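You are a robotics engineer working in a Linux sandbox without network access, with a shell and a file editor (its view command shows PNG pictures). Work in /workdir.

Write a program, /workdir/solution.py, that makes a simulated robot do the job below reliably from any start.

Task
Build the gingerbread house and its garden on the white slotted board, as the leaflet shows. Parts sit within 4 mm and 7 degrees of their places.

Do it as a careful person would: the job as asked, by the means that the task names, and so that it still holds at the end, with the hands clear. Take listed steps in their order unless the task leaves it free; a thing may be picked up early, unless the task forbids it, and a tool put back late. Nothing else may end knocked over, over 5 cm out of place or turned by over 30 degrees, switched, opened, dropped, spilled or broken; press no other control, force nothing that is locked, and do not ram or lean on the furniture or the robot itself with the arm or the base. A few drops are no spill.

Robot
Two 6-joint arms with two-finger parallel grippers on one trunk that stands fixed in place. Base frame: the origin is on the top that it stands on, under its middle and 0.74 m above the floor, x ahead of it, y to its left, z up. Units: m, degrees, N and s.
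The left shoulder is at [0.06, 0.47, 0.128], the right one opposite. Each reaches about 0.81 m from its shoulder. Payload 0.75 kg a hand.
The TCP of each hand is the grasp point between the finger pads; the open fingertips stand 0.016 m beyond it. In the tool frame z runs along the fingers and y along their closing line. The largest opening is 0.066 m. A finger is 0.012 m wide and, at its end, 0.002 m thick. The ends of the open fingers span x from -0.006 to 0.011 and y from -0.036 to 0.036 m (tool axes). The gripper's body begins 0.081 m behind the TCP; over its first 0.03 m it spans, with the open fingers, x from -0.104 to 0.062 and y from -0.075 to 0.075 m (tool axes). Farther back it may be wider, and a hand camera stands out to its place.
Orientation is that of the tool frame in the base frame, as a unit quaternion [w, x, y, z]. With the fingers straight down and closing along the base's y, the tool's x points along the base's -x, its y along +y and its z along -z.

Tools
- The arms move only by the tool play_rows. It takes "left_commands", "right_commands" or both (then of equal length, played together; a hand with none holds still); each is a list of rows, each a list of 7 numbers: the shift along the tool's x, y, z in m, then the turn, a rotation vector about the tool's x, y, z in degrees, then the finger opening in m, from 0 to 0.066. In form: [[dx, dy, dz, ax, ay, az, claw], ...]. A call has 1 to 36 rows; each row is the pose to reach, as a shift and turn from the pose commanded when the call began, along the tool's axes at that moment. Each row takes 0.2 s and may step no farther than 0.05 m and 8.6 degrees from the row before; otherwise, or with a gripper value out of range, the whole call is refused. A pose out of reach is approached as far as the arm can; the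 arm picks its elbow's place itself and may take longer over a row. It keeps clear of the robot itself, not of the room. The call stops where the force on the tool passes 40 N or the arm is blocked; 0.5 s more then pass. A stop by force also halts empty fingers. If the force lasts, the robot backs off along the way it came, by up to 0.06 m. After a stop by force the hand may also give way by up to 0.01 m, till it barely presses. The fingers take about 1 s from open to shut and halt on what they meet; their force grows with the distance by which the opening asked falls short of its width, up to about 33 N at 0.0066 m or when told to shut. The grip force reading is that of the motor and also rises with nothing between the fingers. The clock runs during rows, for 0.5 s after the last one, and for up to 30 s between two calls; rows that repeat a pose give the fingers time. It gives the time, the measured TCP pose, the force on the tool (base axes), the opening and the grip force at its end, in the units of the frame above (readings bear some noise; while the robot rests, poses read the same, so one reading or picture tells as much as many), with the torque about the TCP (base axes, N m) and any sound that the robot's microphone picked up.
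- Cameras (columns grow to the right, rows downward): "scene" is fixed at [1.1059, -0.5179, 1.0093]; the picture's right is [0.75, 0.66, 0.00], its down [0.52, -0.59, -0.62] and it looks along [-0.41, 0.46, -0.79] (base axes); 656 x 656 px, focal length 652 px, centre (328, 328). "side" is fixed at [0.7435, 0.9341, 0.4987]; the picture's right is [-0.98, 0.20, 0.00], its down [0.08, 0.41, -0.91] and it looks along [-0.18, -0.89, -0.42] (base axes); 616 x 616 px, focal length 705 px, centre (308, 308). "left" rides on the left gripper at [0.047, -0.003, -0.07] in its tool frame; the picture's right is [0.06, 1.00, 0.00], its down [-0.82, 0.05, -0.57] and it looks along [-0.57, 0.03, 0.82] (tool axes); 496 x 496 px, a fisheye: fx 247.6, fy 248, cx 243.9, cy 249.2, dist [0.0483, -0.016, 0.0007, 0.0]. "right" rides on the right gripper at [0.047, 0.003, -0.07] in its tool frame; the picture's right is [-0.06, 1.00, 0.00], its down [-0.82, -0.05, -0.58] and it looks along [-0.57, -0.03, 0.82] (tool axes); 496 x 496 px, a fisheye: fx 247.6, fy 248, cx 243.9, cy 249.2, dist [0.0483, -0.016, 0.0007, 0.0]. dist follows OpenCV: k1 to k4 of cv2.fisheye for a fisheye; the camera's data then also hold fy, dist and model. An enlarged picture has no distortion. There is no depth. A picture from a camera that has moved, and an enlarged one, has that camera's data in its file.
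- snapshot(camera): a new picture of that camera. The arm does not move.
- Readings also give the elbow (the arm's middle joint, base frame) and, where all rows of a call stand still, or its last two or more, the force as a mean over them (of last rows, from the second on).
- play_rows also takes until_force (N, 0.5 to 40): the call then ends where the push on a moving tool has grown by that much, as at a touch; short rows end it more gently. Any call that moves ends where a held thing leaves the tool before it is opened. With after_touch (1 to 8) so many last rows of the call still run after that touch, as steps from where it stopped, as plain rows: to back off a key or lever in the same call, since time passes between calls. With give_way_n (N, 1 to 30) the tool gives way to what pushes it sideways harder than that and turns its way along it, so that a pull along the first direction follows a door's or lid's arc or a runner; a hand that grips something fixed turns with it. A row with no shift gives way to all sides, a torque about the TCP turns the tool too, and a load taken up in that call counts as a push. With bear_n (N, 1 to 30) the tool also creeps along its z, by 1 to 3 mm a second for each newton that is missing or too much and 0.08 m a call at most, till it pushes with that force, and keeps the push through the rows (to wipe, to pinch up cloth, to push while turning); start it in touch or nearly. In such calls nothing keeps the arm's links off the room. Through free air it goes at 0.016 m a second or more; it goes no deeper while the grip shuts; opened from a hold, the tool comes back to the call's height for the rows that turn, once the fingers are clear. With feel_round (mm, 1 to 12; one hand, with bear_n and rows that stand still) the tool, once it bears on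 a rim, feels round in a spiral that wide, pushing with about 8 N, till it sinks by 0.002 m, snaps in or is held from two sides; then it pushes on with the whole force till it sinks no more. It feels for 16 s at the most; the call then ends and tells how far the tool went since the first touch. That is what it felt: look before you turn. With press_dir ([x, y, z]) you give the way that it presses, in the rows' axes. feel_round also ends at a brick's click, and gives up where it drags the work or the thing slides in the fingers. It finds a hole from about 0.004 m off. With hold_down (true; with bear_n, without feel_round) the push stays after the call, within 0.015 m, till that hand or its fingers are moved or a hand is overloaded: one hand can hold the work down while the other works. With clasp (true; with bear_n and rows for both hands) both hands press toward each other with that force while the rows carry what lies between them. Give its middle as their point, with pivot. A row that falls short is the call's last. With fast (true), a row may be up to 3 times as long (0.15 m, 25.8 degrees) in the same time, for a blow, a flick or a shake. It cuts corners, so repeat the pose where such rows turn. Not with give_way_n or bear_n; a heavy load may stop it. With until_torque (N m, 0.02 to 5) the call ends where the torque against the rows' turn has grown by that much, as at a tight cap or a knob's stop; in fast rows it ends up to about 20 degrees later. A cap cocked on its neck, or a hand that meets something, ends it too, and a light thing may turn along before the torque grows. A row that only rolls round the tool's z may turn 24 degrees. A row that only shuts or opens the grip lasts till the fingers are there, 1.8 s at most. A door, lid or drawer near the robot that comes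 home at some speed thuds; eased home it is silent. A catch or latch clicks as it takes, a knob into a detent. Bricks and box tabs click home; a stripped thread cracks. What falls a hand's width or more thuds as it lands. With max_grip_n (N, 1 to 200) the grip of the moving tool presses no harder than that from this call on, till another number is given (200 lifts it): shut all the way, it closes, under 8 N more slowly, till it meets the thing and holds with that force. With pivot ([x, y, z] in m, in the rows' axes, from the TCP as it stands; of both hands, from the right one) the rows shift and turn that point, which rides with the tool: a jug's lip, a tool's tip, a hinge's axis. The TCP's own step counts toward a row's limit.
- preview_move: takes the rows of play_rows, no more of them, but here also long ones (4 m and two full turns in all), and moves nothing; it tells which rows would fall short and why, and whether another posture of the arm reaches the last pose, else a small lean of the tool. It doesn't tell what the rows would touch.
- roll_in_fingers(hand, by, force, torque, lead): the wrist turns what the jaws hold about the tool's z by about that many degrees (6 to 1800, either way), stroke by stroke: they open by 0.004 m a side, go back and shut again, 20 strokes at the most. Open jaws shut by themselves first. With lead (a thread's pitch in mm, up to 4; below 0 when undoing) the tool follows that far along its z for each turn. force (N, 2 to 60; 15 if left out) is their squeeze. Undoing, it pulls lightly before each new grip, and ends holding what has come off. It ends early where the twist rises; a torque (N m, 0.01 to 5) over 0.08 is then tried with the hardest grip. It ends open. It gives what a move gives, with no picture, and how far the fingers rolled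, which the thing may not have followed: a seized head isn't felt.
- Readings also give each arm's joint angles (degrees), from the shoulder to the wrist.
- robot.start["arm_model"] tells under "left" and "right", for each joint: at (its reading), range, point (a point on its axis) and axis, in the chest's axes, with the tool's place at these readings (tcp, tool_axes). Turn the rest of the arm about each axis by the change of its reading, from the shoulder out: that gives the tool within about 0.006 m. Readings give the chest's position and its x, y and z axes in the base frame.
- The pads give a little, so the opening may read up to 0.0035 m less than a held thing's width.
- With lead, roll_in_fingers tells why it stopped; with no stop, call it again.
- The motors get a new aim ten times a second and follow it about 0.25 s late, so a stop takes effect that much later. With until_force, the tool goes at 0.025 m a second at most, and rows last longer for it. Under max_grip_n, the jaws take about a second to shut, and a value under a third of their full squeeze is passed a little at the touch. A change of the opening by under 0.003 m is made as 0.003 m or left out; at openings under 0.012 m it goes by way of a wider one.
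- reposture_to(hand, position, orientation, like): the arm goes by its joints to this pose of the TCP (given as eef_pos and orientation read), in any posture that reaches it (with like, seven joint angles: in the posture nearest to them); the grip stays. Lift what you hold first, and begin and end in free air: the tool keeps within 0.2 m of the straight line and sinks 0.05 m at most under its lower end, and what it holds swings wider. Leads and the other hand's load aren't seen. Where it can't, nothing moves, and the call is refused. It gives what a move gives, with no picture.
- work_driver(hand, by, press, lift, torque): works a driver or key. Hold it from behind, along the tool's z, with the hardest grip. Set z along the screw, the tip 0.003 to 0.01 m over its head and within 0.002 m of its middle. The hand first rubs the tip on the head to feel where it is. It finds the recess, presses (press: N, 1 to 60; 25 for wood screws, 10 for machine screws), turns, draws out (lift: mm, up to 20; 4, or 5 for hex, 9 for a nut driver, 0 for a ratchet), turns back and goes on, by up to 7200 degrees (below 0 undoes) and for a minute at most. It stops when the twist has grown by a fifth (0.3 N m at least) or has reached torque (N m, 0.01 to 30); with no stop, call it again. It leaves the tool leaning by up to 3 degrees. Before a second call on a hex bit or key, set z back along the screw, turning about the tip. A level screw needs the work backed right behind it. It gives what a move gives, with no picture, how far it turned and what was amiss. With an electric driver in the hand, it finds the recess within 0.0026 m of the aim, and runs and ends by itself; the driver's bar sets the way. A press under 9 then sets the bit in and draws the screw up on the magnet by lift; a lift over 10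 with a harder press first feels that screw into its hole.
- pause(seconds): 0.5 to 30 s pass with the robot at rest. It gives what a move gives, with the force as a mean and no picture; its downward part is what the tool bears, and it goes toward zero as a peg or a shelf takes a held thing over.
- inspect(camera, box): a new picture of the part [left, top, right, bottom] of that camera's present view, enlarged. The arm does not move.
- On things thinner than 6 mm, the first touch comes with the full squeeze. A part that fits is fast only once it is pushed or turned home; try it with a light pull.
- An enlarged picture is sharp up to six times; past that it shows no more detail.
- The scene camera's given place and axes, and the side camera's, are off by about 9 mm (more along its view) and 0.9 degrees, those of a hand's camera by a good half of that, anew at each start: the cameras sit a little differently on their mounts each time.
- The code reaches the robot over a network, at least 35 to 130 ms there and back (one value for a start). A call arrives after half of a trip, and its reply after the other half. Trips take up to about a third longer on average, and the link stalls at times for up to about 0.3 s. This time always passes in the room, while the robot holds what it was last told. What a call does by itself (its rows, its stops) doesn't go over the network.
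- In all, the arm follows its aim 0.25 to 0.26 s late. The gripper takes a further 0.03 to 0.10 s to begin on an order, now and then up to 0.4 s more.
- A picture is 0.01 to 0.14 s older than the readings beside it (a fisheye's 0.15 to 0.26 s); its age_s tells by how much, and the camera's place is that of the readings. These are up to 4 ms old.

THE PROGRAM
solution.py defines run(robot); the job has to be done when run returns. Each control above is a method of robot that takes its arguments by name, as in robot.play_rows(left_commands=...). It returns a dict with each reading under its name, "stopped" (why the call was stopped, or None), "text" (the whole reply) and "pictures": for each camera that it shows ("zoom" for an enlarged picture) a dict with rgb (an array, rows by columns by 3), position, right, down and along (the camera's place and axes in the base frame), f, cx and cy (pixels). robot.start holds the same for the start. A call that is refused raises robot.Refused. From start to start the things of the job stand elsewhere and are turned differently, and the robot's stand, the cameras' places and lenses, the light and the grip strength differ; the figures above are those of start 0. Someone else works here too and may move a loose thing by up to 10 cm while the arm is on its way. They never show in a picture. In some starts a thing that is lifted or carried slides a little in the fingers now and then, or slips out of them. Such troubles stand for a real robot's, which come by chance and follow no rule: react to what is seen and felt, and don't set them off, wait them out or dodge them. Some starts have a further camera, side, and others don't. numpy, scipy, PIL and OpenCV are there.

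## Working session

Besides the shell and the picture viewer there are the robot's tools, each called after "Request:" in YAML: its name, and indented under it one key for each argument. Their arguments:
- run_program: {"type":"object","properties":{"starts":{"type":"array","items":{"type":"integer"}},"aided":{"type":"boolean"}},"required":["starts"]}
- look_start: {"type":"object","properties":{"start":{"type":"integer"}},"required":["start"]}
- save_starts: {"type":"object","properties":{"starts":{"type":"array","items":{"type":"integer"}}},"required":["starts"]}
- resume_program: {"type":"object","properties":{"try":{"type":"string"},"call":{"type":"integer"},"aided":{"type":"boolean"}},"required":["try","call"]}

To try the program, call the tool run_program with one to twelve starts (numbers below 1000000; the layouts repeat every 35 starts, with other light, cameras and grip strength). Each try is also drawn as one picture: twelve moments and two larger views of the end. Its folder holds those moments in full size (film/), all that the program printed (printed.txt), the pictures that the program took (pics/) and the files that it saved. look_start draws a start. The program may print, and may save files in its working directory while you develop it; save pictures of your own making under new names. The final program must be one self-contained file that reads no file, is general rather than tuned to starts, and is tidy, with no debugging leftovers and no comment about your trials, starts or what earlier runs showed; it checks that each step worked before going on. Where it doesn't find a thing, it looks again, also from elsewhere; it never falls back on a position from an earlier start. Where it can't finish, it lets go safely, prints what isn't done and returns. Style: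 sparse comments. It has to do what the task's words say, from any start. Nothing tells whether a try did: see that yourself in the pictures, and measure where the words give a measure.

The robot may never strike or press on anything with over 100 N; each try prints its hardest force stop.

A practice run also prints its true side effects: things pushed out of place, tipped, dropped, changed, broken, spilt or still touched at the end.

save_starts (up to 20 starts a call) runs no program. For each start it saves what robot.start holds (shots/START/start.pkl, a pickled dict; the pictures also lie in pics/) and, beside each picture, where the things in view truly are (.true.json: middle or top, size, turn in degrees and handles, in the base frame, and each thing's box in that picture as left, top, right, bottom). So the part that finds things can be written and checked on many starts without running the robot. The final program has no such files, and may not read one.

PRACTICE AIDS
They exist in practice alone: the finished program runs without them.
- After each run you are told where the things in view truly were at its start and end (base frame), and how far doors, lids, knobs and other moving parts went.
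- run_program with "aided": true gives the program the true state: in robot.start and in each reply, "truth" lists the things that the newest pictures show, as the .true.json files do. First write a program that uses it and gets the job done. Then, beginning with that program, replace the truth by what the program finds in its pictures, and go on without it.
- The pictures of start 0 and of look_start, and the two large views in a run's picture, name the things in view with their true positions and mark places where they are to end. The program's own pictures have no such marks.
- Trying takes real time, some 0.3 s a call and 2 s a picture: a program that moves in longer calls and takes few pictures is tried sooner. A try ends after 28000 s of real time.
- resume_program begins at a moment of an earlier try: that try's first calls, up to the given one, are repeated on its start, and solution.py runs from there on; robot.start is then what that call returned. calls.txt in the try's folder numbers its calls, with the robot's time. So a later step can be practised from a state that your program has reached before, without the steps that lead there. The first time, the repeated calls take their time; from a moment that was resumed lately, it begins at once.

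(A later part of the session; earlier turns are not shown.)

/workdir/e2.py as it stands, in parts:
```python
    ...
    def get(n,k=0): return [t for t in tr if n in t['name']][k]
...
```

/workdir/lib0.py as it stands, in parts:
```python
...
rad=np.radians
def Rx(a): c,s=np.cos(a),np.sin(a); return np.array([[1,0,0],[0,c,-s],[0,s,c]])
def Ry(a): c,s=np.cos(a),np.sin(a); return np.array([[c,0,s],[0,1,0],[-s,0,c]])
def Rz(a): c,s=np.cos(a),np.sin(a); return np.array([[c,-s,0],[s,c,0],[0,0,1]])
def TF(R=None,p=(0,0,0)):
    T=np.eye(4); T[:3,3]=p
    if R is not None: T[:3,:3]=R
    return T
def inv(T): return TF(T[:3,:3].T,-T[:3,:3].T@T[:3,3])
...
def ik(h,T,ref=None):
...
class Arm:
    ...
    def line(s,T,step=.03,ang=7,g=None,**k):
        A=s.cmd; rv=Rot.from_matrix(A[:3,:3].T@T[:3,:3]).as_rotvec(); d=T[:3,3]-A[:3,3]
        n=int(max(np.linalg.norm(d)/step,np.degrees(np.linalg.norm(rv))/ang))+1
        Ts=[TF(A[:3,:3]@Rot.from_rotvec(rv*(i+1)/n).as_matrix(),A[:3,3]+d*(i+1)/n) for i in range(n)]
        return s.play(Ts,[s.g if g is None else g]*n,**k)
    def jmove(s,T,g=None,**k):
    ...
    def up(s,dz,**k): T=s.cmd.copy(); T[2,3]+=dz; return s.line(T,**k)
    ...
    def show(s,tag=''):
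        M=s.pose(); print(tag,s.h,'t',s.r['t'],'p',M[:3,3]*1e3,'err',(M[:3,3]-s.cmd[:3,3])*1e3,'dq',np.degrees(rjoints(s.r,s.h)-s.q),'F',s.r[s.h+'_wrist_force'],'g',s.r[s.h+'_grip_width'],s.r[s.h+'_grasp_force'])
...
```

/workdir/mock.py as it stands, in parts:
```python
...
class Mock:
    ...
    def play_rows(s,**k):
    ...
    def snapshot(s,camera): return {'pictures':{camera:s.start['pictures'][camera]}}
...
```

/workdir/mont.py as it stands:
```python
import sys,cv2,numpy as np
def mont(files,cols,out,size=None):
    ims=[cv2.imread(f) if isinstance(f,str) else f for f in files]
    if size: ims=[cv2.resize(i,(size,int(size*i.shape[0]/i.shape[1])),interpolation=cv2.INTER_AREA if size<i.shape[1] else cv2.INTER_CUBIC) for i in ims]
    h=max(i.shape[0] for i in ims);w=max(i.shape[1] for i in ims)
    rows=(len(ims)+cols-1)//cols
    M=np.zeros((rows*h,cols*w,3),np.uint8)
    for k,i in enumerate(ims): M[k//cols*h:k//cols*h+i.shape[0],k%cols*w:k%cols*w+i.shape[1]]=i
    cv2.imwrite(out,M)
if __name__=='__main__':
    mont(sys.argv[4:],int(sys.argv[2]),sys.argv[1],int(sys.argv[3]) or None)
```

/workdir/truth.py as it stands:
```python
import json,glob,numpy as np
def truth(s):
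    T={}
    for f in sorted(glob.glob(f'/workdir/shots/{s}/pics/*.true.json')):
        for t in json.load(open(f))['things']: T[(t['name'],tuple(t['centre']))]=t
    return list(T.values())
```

View /workdir/v/a.png

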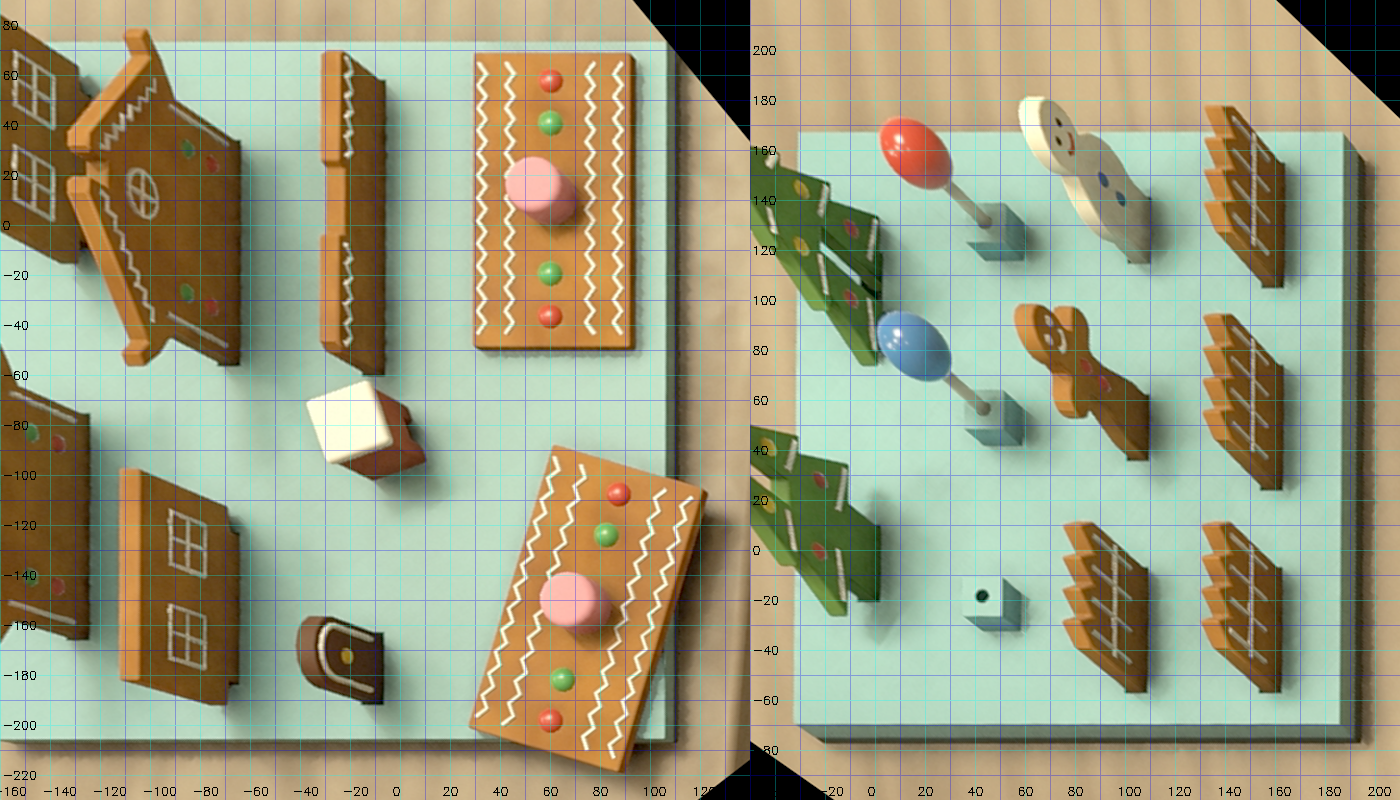

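View /workdir/v/b.png

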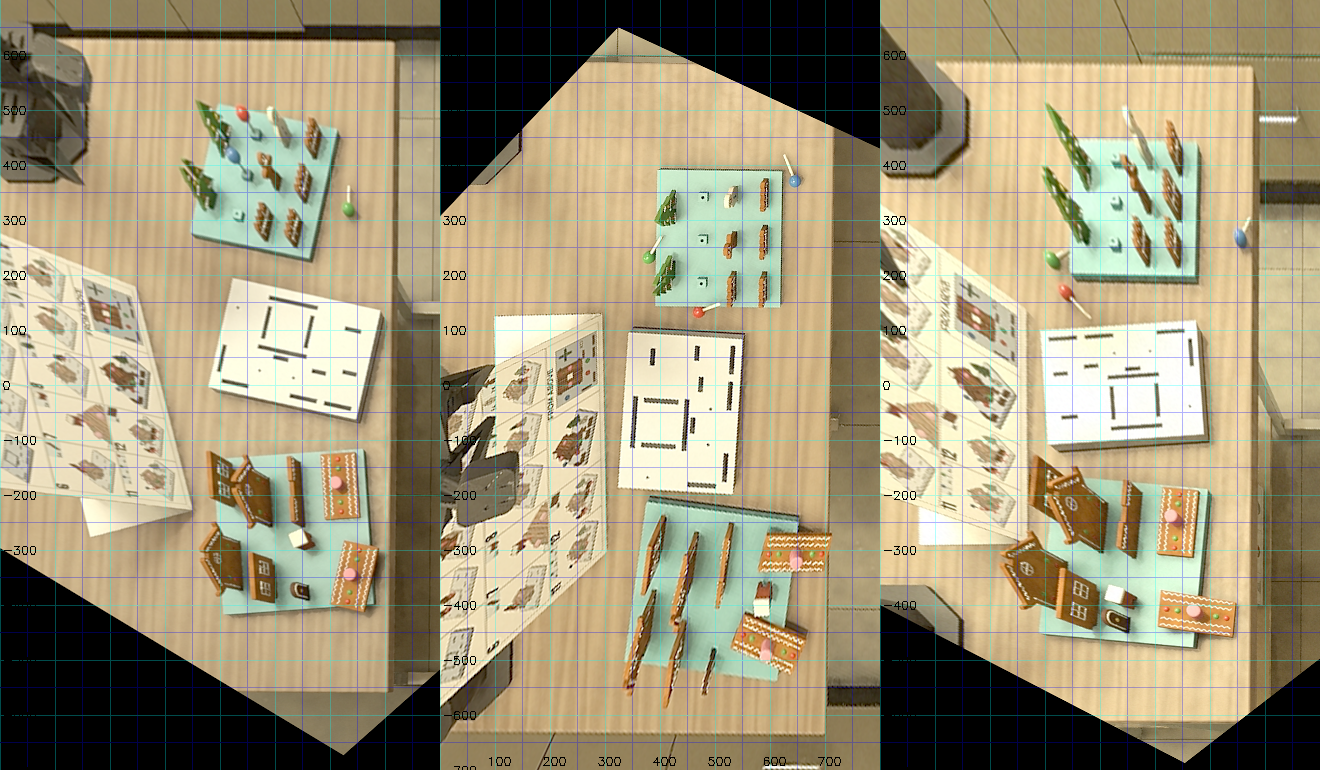

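```bash
cd /workdir
cat > feas.py <<'E'
import numpy as np
from lib0 import Rx,Ry,Rz,TF,inv,D,rad
from scipy.spatial import ConvexHull
def hull(P,T=np.eye(4)):
    P=np.array(P,float)@T[:3,:3].T+T[:3,3]; return np.unique(ConvexHull(P).equations.round(5),axis=0)
def plate(half,T): return hull([(s*x,y,z) for x,z in half for s in(-1,1) for y in(-4,4)],T)
def box(x,y,z,T=np.eye(4)): return hull([(a,b,c) for a in x for b in y for c in z],T)
OUT=dict(wall=[(40,0),(40,72)],gable=[(45,0),(64,69),(10,103)],door=[(14,0),(14,48),(5,58)],ridge=[(59,0),(59,42)],fence=[(25,0),(25,43)],
 notched=[(15,0),(31,22),(8,84)],pointed=[(15,0),(31,8),(0,82)],man=[(13,0),(21,44),(5,66)],snowman=[(13,0),(17,29),(8,64)])
def at(x,y,yaw=0,z=6): return TF(Rz(rad(yaw)),(x,y,z))
def roofT(s): 
    return at(-21,35,90*s)@TF(Rx(rad(40)),(0,-55,66.5))@TF(None,(0,31.5,0))
PL=[('wall',at(-60,35,90)),('wall',at(18,35,90)),('gable',at(-21,80)),('gable',at(-21,-10)),('door',at(-21,-22.7)),('roof',roofT(1)),('roof',roofT(-1)),('ridge',at(-21,35,90,94)),('chimney',at(-21,35,90,123)),
 ('notched',at(94,55)),('pointed',at(94,55,90,20)),('snowman',at(105,-22)),('man',at(51,-32)),('lolli',at(-115.6,50)),('lolli',at(-52,-52)),('lolli',at(9.3,-52)),
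 ('fence',at(-123,-45,90)),('fence',at(-90,-84)),('fence',at(34.4,-84)),('fence',at(97,-84))]
def solids(k,T):
    if k=='roof': return [box((-59,59),(-31.5,31.5),(0,8),T),box((-10,10),(-10,10),(0,24),T)]
    if k=='chimney': return [box((-12,12),(-12,12),(0,33),T)]
    if k=='lolli': return [box((-9,9),(-9,9),(40,60),T),box((-2,2),(-2,2),(0,50),T)]
    return [plate(OUT[k],T)]
def gpts(g):
    P=[]
    for h in np.r_[-16:40:4,40:80:7]:
        x0=np.interp(h,[-16,56,63,78],[0,-21.5,-20,-14]);x1=np.interp(h,[-16,33,45,58,78],[9.5,22.5,30,30,24]); yo=np.interp(h,[-16,5,32,50],[1.5,11,22.5,26]); yi=(h+16)*.105
        for x in np.linspace(x0,x1,int((x1-x0)/6)+2):
            for y in (yi,yo): P+=[(x,g/2+y,-h),(x,-g/2-y,-h)]
    def bx(x,y,h):
        for a in np.linspace(*x,int((x[1]-x[0])/10)+2):
            for b in np.linspace(*y,int((y[1]-y[0])/8)+2):
                for c in h: P.append((a,b,-c))
    bx((-14,26),(-75,75),(73,105));bx((46,66),(-7,7),(66,88));bx((-104,-50),(-24,24),(92,140));bx((-28,37),(-25,25),(88,150,210))
    return np.array(P)
C=np.array([4.75,0,12])
def grasps(k):
    G=[]
    def add(p,R,g,th):
        for f in (0,1):
            Q=R@Rz(np.pi*f); G.append((TF(Q,np.array(p)-Q@C),g,th,f))
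    th=np.arange(-70,71,10)
    face=dict(wall=[(0,55),(-22,55),(22,55)],gable=[(0,75),(-25,68),(25,68)],ridge=[(0,26),(-30,28),(30,28)],fence=[(0,27)],notched=[(-11,58),(11,58),(0,40)],pointed=[(0,58)],man=[(0,46)],snowman=[(0,48)])
    for x,z in face.get(k,[]):
        for t in th: add((x,0,z),Ry(rad(t))@D,18,t)
    edge=dict(door=(28,40),fence=(50,28),chimney=(22,20),snowman=(34,29),man=(42,43))
    if k in edge:
        for t in th: add((0,0,edge[k][1]),Rz(np.pi/2)@Ry(rad(t))@D,edge[k][0]+10,t)
    if k=='chimney':
        for t in th: add((0,0,20),Ry(rad(t))@D,32,t)
    if k in('roof','lolli'):
        for a in range(0,180,15):
            for t in th: add((0,0,17 if k=='roof' else 50),Rz(rad(a))@Ry(rad(t))@D,30,t)
    return G
SH={'L':np.array([60,470,128.]),'R':np.array([60,-470,128.])}
obs=[box((-135,135),(-100,100),(-50,20)),box((-900,900),(-900,900),(-50,0))]; OK=[]
for k,T in PL:
    ok=[]
    for G,g,th,f in grasps(k):
        W=T@G; P=gpts(g)@W[:3,:3].T+W[:3,3]
        c=min((P@E[:,:3].T+E[:,3]).max(1).min() for E in obs)
        if c>2.5: ok.append((W,abs(th),f))
    OK.append(ok); obs+=solids(k,T)
import sys
mt=float(sys.argv[1])
for dy,dx in ((0,0),(-50,0)):
  print('stand',dx,dy,'min wrist distance by yaw'); print(' '*14+' '.join('%3d'%y for y in range(0,360,15)))
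  for i,(k,T) in enumerate(PL):
    h='R' if i<9 else 'L'; row=[]
    ok=[o for o in OK[i] if o[1]<=mt]
    for yaw in range(0,360,15):
        R=Rz(rad(yaw)); ex=135*abs(R[0,0])+100*abs(R[0,1]); ey=135*abs(R[1,0])+100*abs(R[1,1])
        lo,hi=-120+ey,205-ey
        if lo>hi: lo=hi=(lo+hi)/2
        B=TF(R,(330+ex+dx,(lo if h=='R' else hi)+dy,0))
        d=[max(np.linalg.norm((B@W)[:3,3]-200*(B@W)[:3,2]+[0,0,z]-SH[h]) for z in (0,25)) for W,_,_ in ok]
        row.append(min(d) if d else 999)
    print('%-8s %s %3d'%(k,h,len(ok)),' '.join('%3d'%d if d<600 else '  .' for d in row))
E
python3 feas.py 50
```

```text
stand 0 0 min wrist distance by yaw
                0  15  30  45  60  75  90 105 120 135 150 165 180 195 210 225 240 255 270 285 300 315 330 345
wall     R  66 464 525 581   .   . 541 458 449 445 457 479 503 525   .   .   .   .   . 593 583 561 538 514 488
wall     R  66 525 597   .   .   .   . 531 508 481 463 455 453 457 542   .   .   . 591 523 526 525 527 530 529
gable    R  48 583 568 546 514 483 456 430 494 556   . 584 527 465 491 517 538 557 571 575   .   .   .   .   .
gable    R  48 503 503 502 498 497 498 495 575   .   .   .   . 540 546 548 541 532 523 507 573   .   .   . 584
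door     R   6 470 546   .   .   .   .   .   .   .   .   .   .   .   .   .   .   .   . 542 529 509 494 484 475
roof     R 254 584   .   .   .   .   . 575 569 542 507 466 415 363 397 426 438 440 432 412 466 513 552 581 591
roof     R 259 396 405 410 403 387 364 330 385 438 490 536 566 579   .   .   .   .   .   .   .   . 586 535 469
ridge    R   0   .   .   .   .   .   .   .   .   .   .   .   .   .   .   .   .   .   .   .   .   .   .   .   .
chimney  R  24 528 588   .   .   .   . 523 513 503 502 508 515 523   .   .   .   .   . 585 587 580 572 562 546
notched  L  39 563 581 587 580 540 450 353 341 340 356 386 419 450 555   .   .   .   .   .   .   .   .   .   .
pointed  L   0   .   .   .   .   .   .   .   .   .   .   .   .   .   .   .   .   .   .   .   .   .   .   .   .
snowman  L  28   .   .   .   . 581 526 421 394 367 351 350 359 354 373 404 439 477 516 540   .   .   .   .   .
man      L  14   .   .   .   .   . 551 465 459 446 435 426 417 399 400 409 423 443 470 489 573   .   .   .   .
lolli    L 130 276 331 381 437 495 550 587   .   .   .   .   .   .   . 580 534 478 421 352 360 355 345 328 303
lolli    L  73 548   .   .   .   .   . 597 595 575 544 504 453 398 414 418 406 384 355 317 357 396 443 489 524
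lolli    L  66 575   .   .   .   .   . 576 576 560 522 470 410 351 378 396 402 398 388 372 419 463 506 543 566
fence    L  26 430 542   .   .   .   .   .   .   .   .   .   . 553 520 476 425 377 344 325 328 319 330 360 394
fence    L  22 505 597   .   .   .   .   .   .   .   .   .   . 512 472 425 379 344 332 338 383 404 432 463 488
fence    L  21   .   .   .   .   . 593 500 481 454 425 397 372 353 372 363 367 388 423 455 549   .   .   .   .
fence    L  18   .   .   .   .   . 585 478 444 403 365 336 320 321 416 509 538 529 516 493 545 584   .   .   .
stand 0 -50 min wrist distance by yaw
                0  15  30  45  60  75  90 105 120 135 150 165 180 195 210 225 240 255 270 285 300 315 330 345
wall     R  66 434 496 553 589 561 495 413 406 407 424 452 480 505 596   .   .   .   . 548 539 518 497 476 454
wall     R  66 498 570   .   .   . 571 484 463 438 424 421 424 435 520 594   .   . 547 478 484 486 491 497 499
gable    R  48 538 524 502 472 443 420 397 465 529 581 542 486 427 455 483 507 527 542 546   .   .   .   .   .
gable    R  48 460 462 463 462 463 467 467 548   .   .   . 570 498 506 508 504 497 489 475 543   .   .   . 540
door     R   6 445 521 589   .   .   .   .   .   .   .   .   .   .   .   .   .   . 576 496 484 466 455 449 445
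roof     R 254 557   .   .   .   . 595 532 525 498 464 424 376 325 362 389 403 405 398 376 434 482 523 552 563
roof     R 259 353 364 371 365 347 326 295 354 411 465 512 542 555   .   .   .   .   . 598   . 577 541 492 426
ridge    R   0   .   .   .   .   .   .   .   .   .   .   .   .   .   .   .   .   .   .   .   .   .   .   .   .
chimney  R  24 499 559   .   .   . 555 479 472 465 468 478 489 501 580   .   .   .   . 543 546 541 535 527 514
notched  L  39 592   .   .   . 559 470 374 369 374 396 430 464 497   .   .   .   .   .   .   .   .   .   .   .
pointed  L   0   .   .   .   .   .   .   .   .   .   .   .   .   .   .   .   .   .   .   .   .   .   .   .   .
snowman  L  28   .   .   .   .   . 544 439 416 394 384 389 402 382 407 443 482 522 562 587   .   .   .   .   .
man      L  14   .   .   .   .   . 575 490 485 475 467 462 456 422 429 444 462 486 515 535   .   .   .   .   .
lolli    L 130 313 369 423 482 542 597   .   .   .   .   .   .   .   .   . 558 505 451 382 389 385 375 360 338
lolli    L  73 594   .   .   .   .   .   .   .   . 571 531 481 428 444 448 437 417 391 355 396 438 487 534 570
lolli    L  66   .   .   .   .   .   .   .   . 587 545 494 437 381 411 431 438 436 428 410 460 505 549 587   .
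fence    L  26 478 588   .   .   .   .   .   .   .   .   .   . 569 537 496 449 408 381 368 355 353 370 404 441
fence    L  22 550   .   .   .   .   .   .   .   .   .   .   . 525 488 446 406 378 374 384 417 442 473 506 532
fence    L  21   .   .   .   .   .   . 522 505 479 453 430 409 394 397 396 406 432 469 503 597   .   .   .   .
fence    L  18   .   .   .   .   .   . 495 462 425 392 370 360 365 463 555 573 566 555 533 586   .   .   .   .
```

```bash
cd /workdir
cat > e3.py <<'E'
import sys
def run(robot):
    sys.stdout=open('log.txt','w',buffering=1)
    A={h:Arm(robot,h) for h in SH}
    def board():
        r=robot.snapshot(camera='scene'); b=[t for t in r.get('truth',robot.start['truth']) if 'board' in t['name']][0]; print('board',b['centre'],b['yaw']); return np.array([*b['centre'][:2],0]),rad(b['yaw'])
    def tool(h,p,nrm):
        r=p-SH[h]; r[2]=0; r/=np.linalg.norm(r); d=r*1.5-nrm; az=np.arctan2(d[1],d[0]); R=Rz(az)@Ry(rad(-38))@D
        return TF(R,p-R@np.array([.005,0,.016]))
    def both(Ts):
        rows={}
        for h in SH:
            I=inv(A[h].cmd); rows[h+'_commands']=[[float(v) for v in (*(I@T)[:3,3],*Rot.from_matrix((I@T)[:3,:3]).as_rotvec(degrees=True),0.004)] for T in Ts[h]]
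        r=robot.play_rows(**rows)
        for h in SH: A[h].cmd=Ts[h][-1]; A[h].q=ik(h,A[h].cmd,A[h].q); A[h].r=r; A[h].show('both')
        print(r['stopped'])
    for h in SH: A[h].up(.03)
    for stroke in range(2):
        c,yaw=board(); goal=np.array([.5,.0425,0]); turn=rad(-45)
        k=int(np.round((rad(110)-yaw)/(np.pi/2))); az=yaw+k*np.pi/2; half=.135 if k%2==0 else .1
        off=.055 if stroke==0 else 0.0
        def P(h,u,gap,z):
            a=az+turn*u; n=Rz(a)[:,0]*(1 if h=='left' else -1); p=c+(goal-c)*u+n*(half+gap)+Rz(a)[:,1]*off+[0,0,z]; return tool(h,p,n)
        for h in SH: A[h].jmove(P(h,0,.016,.15),g=.004); A[h].line(P(h,0,.016,.008)); A[h].show('down')
        both({h:[P(h,0,.016-.008*i,.008) for i in range(1,5)] for h in SH}); board()
        for u0 in (0,.5):
            both({h:[P(h,u0+.5*i/12,-.016,.008) for i in range(1,13)] for h in SH}); board()
        both({h:[P(h,1,-.016+.008*i,.008) for i in range(1,5)]+[P(h,1,.016,.008+.03*i) for i in range(1,5)] for h in SH})
    board()
E
cat lib0.py e3.py > solution.py; python3 mock.py 9; grep -v err log.txt | grep -v board
```

```text
None
None
None
None
None
None
None
None
calls 18
```

Request:
run_program:
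  starts: [9,5]
  aided: true

```text
start 9: the program ran to its end; ended at 39 s after 27 calls; force stops 0; side effects: none; picture: runs/010_start9/film.png
truly, at the start (base frame, m): slotted house board middle [0.53, 0.04, 0.01], turned 90.0 degrees; gingerbread wall middle [0.483, -0.354, 0.041], turned 91.0 degrees; gingerbread wall middle [0.421, -0.178, 0.041], turned 91.0 degrees; gingerbread gable middle [0.481, -0.211, 0.056], turned 91.0 degrees; gingerbread gable middle [0.422, -0.321, 0.056], turned 91.0 degrees; chocolate door biscuit middle [0.541, -0.377, 0.034], turned 91.0 degrees; gingerbread roof middle [0.642, -0.305, 0.026], turned -3.0 degrees; gingerbread roof middle [0.652, -0.172, 0.026], turned -34.0 degrees; gingerbread ridge middle [0.539, -0.2, 0.026], turned 91.0 degrees; gingerbread chimney middle [0.366, -0.397, 0.012], turned 94.0 degrees; notched tree biscuit middle [0.44, 0.275, 0.047], turned 90.0 degrees; pointed tree biscuit middle [0.44, 0.385, 0.047], turned 90.0 degrees; gingerbread man middle [0.548, 0.33, 0.038], turned 90.0 degrees; snowman biscuit middle [0.548, 0.41, 0.037], turned 90.0 degrees; gingerbread fence middle [0.602, 0.248, 0.027], turned 90.0 degrees; gingerbread fence middle [0.602, 0.33, 0.027], turned 90.0 degrees
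truly, at the end (base frame, m): slotted house board middle [0.534, 0.01, 0.01], turned 90.0 degrees; gingerbread wall middle [0.482, -0.354, 0.041], turned 91.0 degrees; gingerbread wall middle [0.411, -0.174, 0.048], turned 87.0 degrees; gingerbread gable middle [0.469, -0.191, 0.023], turned 52.0 degrees; gingerbread gable middle [0.422, -0.321, 0.056], turned 91.0 degrees; chocolate door biscuit middle [0.541, -0.377, 0.034], turned 91.0 degrees; gingerbread roof middle [0.642, -0.305, 0.026], turned -3.0 degrees; gingerbread roof middle [0.653, -0.179, 0.026], turned -27.0 degrees; gingerbread ridge middle [0.542, -0.2, 0.028], turned 90.0 degrees; gingerbread chimney middle [0.366, -0.397, 0.012], turned 94.0 degrees; notched tree biscuit middle [0.519, 0.277, 0.047], turned 103.0 degrees; pointed tree biscuit middle [0.488, 0.383, 0.047], turned 103.0 degrees; gingerbread man middle [0.606, 0.353, 0.038], turned 103.0 degrees; snowman biscuit middle [0.587, 0.432, 0.037], turned 103.0 degrees; gingerbread fence middle [0.677, 0.285, 0.027], turned 103.0 degrees; gingerbread fence middle [0.658, 0.365, 0.027], turned 103.0 degrees

start 5: the program crashed; ended at 0 s after 1 calls; force stops 0; side effects: none; picture: runs/010_start5/film.png
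truly, at the start (base frame, m): slotted house board middle [0.53, 0.04, 0.01], turned 90.0 degrees; gingerbread wall middle [0.476, -0.359, 0.041], turned 95.0 degrees; gingerbread wall middle [0.401, -0.189, 0.041], turned 95.0 degrees; gingerbread gable middle [0.463, -0.217, 0.056], turned 95.0 degrees; gingerbread gable middle [0.413, -0.332, 0.056], turned 95.0 degrees; chocolate door biscuit middle [0.536, -0.378, 0.034], turned 95.0 degrees; gingerbread roof middle [0.647, -0.414, 0.023], turned 71.0 degrees; gingerbread roof middle [0.593, -0.187, 0.026], turned 95.0 degrees; gingerbread ridge middle [0.52, -0.202, 0.026], turned 95.0 degrees; gingerbread chimney middle [0.599, -0.284, 0.031], turned 32.0 degrees; notched tree biscuit middle [0.44, 0.275, 0.047], turned 90.0 degrees; pointed tree biscuit middle [0.44, 0.385, 0.047], turned 90.0 degrees; gingerbread man middle [0.548, 0.33, 0.038], turned 90.0 degrees; snowman biscuit middle [0.548, 0.41, 0.037], turned 90.0 degrees; gingerbread fence middle [0.602, 0.248, 0.027], turned 90.0 degrees; gingerbread fence middle [0.602, 0.33, 0.027], turned 90.0 degrees
truly, at the end (base frame, m): slotted house board middle [0.53, 0.04, 0.01], turned 90.0 degrees; gingerbread wall middle [0.476, -0.359, 0.041], turned 95.0 degrees; gingerbread wall middle [0.401, -0.189, 0.041], turned 95.0 degrees; gingerbread gable middle [0.463, -0.217, 0.056], turned 95.0 degrees; gingerbread gable middle [0.413, -0.332, 0.056], turned 95.0 degrees; chocolate door biscuit middle [0.536, -0.378, 0.034], turned 95.0 degrees; gingerbread roof middle [0.647, -0.414, 0.023], turned 71.0 degrees; gingerbread roof middle [0.593, -0.187, 0.026], turned 95.0 degrees; gingerbread ridge middle [0.52, -0.202, 0.026], turned 95.0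 degrees; gingerbread chimney middle [0.599, -0.284, 0.031], turned 32.0 degrees; notched tree biscuit middle [0.44, 0.275, 0.047], turned 90.0 degrees; pointed tree biscuit middle [0.44, 0.385, 0.047], turned 90.0 degrees; gingerbread man middle [0.548, 0.33, 0.038], turned 90.0 degrees; snowman biscuit middle [0.548, 0.41, 0.037], turned 90.0 degrees; gingerbread fence middle [0.602, 0.248, 0.027], turned 90.0 degrees; gingerbread fence middle [0.602, 0.33, 0.027], turned 90.0 degrees
Traceback (most recent call last):
  File "solution.py", line 94, in run
    for h in SH: A[h].up(.03)
                 ~~~~~~~^^^^^
  File "solution.py", line 67, in up
    def up(s,dz,**k): T=s.cmd.copy(); T[2,3]+=dz; return s.line(T,**k)
                                                         ~~~~~~^^^^^^^
  File "solution.py", line 54, in line
    return s.play(Ts,[s.g if g is None else g]*n,**k)
           ~~~~~~^^^^^^^^^^^^^^^^^^^^^^^^^^^^^^^^^^^^
  File "solution.py", line 45, in play
    s.r=s.robot.play_rows(**{s.h+'_commands':rows},**k); s.cmd=T; s.g=g
        ~~~~~~~~~~~~~~~~~^^^^^^^^^^^^^^^^^^^^^^^^^^^^^^
Refused: 0.0661 is not a number from 0 to 0.066
```

```bash
cd /workdir; for d in $(ls -d runs/* | tail -2); do echo $d; cat $d/log.txt | grep -v None | sed 's/dq.*F/F/; s/ g .*//' ; done; python3 mont.py v/a.png 4 480 $d/pics/*_scene.png
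```

```text
runs/010_start5
runs/010_start9
board [0.53, 0.04, 0.01] 90.0
down left t 6.9 p [473.7 192.   36. ] err [ 2.02 -3.89 12.31] F [-6.8, 4.5, 11.7]
down right t 11.6 p [ 482.1 -107.8   60. ] err [10.04  8.33 36.31] F [1.6, 0.2, 21.3]
both left t 13.1 p [482.  183.2  23.2] err [10.16 19.2  -0.49] F [-5.8, 9.9, 2.6]
both right t 13.1 p [ 496.4 -100.5   55.8] err [ 24.2  -16.3   32.11] F [-4.6, -12.9, 21.9]
board [0.531, 0.031, 0.01] 91.0
both left t 16.2 p [499.8 175.9  24.5] err [-7.3  -1.64  0.81] F [-13.2, 5.2, 6.6]
both right t 16.2 p [430.5 -54.1  41.2] err [15.09 -1.51 17.51] F [1.4, -3.6, 11.1]
board [0.531, 0.026, 0.01] 92.0
both left t 19.4 p [541.6 175.9  24.3] err [-1.58  4.83  0.61] F [-12.5, 6.6, 4.4]
both right t 19.4 p [375.8 -11.3  25.3] err [ 2.51 -3.92  1.61] F [-3.1, -5.8, 1.1]
board [0.531, 0.025, 0.01] 92.0
both left t 21.7 p [562.7 193.6 125.5] err [ -2.89  -0.01 -18.19] F [0.3, 0.1, -3.2]
both right t 21.7 p [350.7 -33.5 132.1] err [  0.01  -3.47 -11.59] F [0.5, -0.5, -2.7]
board [0.531, 0.025, 0.01] 92.0
down left t 24.6 p [523.1 179.6  29.1] err [ 0.84 -1.1   5.41] F [0.3, -0.2, 2.0]
down right t 28.1 p [ 541.5 -120.5   60.8] err [ 8.38 10.41 37.11] F [1.5, 1.2, 20.4]
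both left t 29.7 p [533.4 169.2  23.6] err [ 9.88 20.39 -0.09] F [-7.0, 9.9, 3.2]
both right t 29.7 p [ 547.9 -107.3   55.2] err [15.76 -8.28 31.51] F [-7.4, -8.5, 20.0]
board [0.532, 0.018, 0.01] 91.0
both left t 32.9 p [559.2 162.   24.2] err [ 4.73 11.53  0.51] F [-7.1, 7.2, 2.9]
both right t 32.9 p [485.6 -78.1  56.1] err [15.26  4.39 32.41] F [6.7, 0.7, 17.9]
board [0.534, 0.011, 0.01] 91.0
both left t 36.1 p [592.6 161.2  24.9] err [13.49 26.13  1.21] F [-9.4, 11.7, 4.4]
both right t 36.1 p [432.4 -51.2  42.3] err [17.46 -2.23 18.61] F [1.5, 1.3, 3.5]
board [0.534, 0.01, 0.01] 90.0
both left t 38.4 p [600.3 159.6 123.5] err [ -0.43   1.2  -20.19] F [1.0, 0.2, -3.4]
both right t 38.4 p [395.4 -75.3 132. ] err [  2.27  -2.92 -11.69] F [0.0, -0.1, -3.5]
board [0.534, 0.01, 0.01] 90.0
```

```bash
cd /workdir && ls && cat lib0.py
```

```text
e1.py
e2.py
e3.py
feas.py
fric.pkl
geo1
geo2
geo3
lib0.py
log.txt
mock.py
mont.py
pics
rect.py
rect2.py
rect3.py
runs
shots
solution.py
start0
truth.py
v
import numpy as np, cv2, time, pickle, os
from scipy.spatial.transform import Rotation as Rot
np.set_printoptions(precision=2,suppress=True,linewidth=200)
rad=np.radians
def Rx(a): c,s=np.cos(a),np.sin(a); return np.array([[1,0,0],[0,c,-s],[0,s,c]])
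def Ry(a): c,s=np.cos(a),np.sin(a); return np.array([[c,0,s],[0,1,0],[-s,0,c]])
def Rz(a): c,s=np.cos(a),np.sin(a); return np.array([[c,-s,0],[s,c,0],[0,0,1]])
def TF(R=None,p=(0,0,0)):
    T=np.eye(4); T[:3,3]=p
    if R is not None: T[:3,:3]=R
    return T
def inv(T): return TF(T[:3,:3].T,-T[:3,:3].T@T[:3,3])
D=np.diag([-1.,1,-1])
SH={'left':np.array([.06,.47,.128]),'right':np.array([.06,-.47,.128])}
L1=np.hypot(.06,.3); A1=np.arctan2(.06,.3); L2=.3; L3=.1997
def fk(h,q):
    R0=Rz(q[0]); e=SH[h]+R0@Ry(q[1]+A1)[:,2]*L1; R1=R0@Ry(q[1]+q[2]); w=e+R1[:,2]*L2
    R=R1@Rz(q[3])@Ry(q[4])@Rz(q[5]); return TF(R,w+R[:,2]*L3)
def wrap(a): return (a+np.pi)%(2*np.pi)-np.pi
def ik(h,T,ref=None):
    w=T[:3,3]-L3*T[:3,2]-SH[h]; psi=np.arctan2(w[1],w[0]); r=np.hypot(w[0],w[1]); d=np.linalg.norm(w)
    c=(d*d-L1*L1-L2*L2)/(2*L1*L2)
    if c>1: return None
    b=np.arccos(c); a=np.arctan2(r,w[2])-np.arctan2(L2*np.sin(b),L1+L2*np.cos(b))
    M=(Rz(psi)@Ry(a+b)).T@T[:3,:3]
    q=np.array([psi,a-A1,b+A1,np.arctan2(M[1,2],M[0,2]),np.arccos(np.clip(M[2,2],-1,1)),np.arctan2(M[2,1],-M[2,0])])
    if ref is not None:
        q2=q.copy(); q2[3]=wrap(q[3]+np.pi); q2[4]=-q[4]; q2[5]=wrap(q[5]+np.pi)
        if np.abs(q2-ref).sum()<np.abs(q-ref).sum(): q=q2
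    return q
def rpose(r,h):
    q=r[h+'_orientation']; return TF(Rot.from_quat([q[1],q[2],q[3],q[0]]).as_matrix(),r[h+'_eef_pos'])
def rjoints(r,h):
    j=rad(r[h+'_joint angles']); s=-1 if h=='left' else 1
    return np.array([s*j[0],j[1],j[3],s*j[4],j[5],s*j[6]])
class Arm:
    def __init__(s,robot,h):
        s.robot=robot; s.h=h; s.r=robot.start; s.cmd=rpose(s.r,h); s.q=ik(h,s.cmd,rjoints(s.r,h)); s.g=s.r[h+'_grip_width']
    def play(s,Ts,gs=None,**k):
        if gs is None: gs=[s.g]*len(Ts)
        for i in range(0,len(Ts),36):
            I=inv(s.cmd); rows=[]
            for T,g in zip(Ts[i:i+36],gs[i:i+36]):
                X=I@T; rows.append([float(v) for v in (*X[:3,3],*Rot.from_matrix(X[:3,:3]).as_rotvec(degrees=True),g)])
            s.r=s.robot.play_rows(**{s.h+'_commands':rows},**k); s.cmd=T; s.g=g
            q=ik(s.h,T,s.q)
            if q is not None: s.q=q
            if s.r['stopped']: print('STOP',s.r['stopped']); break
        return s.r
    def line(s,T,step=.03,ang=7,g=None,**k):
        A=s.cmd; rv=Rot.from_matrix(A[:3,:3].T@T[:3,:3]).as_rotvec(); d=T[:3,3]-A[:3,3]
        n=int(max(np.linalg.norm(d)/step,np.degrees(np.linalg.norm(rv))/ang))+1
        Ts=[TF(A[:3,:3]@Rot.from_rotvec(rv*(i+1)/n).as_matrix(),A[:3,3]+d*(i+1)/n) for i in range(n)]
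        return s.play(Ts,[s.g if g is None else g]*n,**k)
    def jmove(s,T,g=None,**k):
        q=ik(s.h,T,s.q) if np.ndim(T)==2 else T; q0=s.q.copy()
        n=1
        while True:
            Ts=[fk(s.h,q0+(q-q0)*(i+1)/n) for i in range(n)]; ok=True
            for A,B in zip([s.cmd]+Ts,Ts):
                X=inv(A)@B
                if np.linalg.norm(X[:3,3])>.04 or Rot.from_matrix(X[:3,:3]).magnitude()>rad(8): ok=False;break
            if ok: break
            n+=1
        r=s.play(Ts,[s.g if g is None else g]*n,**k); s.q=q; return r
    def grip(s,g,**k): return s.play([s.cmd],[g],**k)
    def up(s,dz,**k): T=s.cmd.copy(); T[2,3]+=dz; return s.line(T,**k)
    def pose(s): return rpose(s.r,s.h)
    def show(s,tag=''):
        M=s.pose(); print(tag,s.h,'t',s.r['t'],'p',M[:3,3]*1e3,'err',(M[:3,3]-s.cmd[:3,3])*1e3,'dq',np.degrees(rjoints(s.r,s.h)-s.q),'F',s.r[s.h+'_wrist_force'],'g',s.r[s.h+'_grip_width'],s.r[s.h+'_grasp_force'])
def proj(c,P):
    d=np.atleast_2d(P)-c['position']; x,y,z=d@c['right'],d@c['down'],d@c['along']
    return np.c_[c['cx']+c['f']*x/z,c['cy']+c['f']*y/z]
def zoom(robot,cam,P,size):
    c=robot.start['pictures'][cam]; u=proj(c,P)[0]; r=max(size*c['f']/np.linalg.norm(P-c['position']),c['rgb'].shape[0]/6)/2
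    u=np.clip(u,r,c['rgb'].shape[0]-r)
    return robot.inspect(camera=cam,box=[int(u[0]-r),int(u[1]-r),int(u[0]+r),int(u[1]+r)])
```

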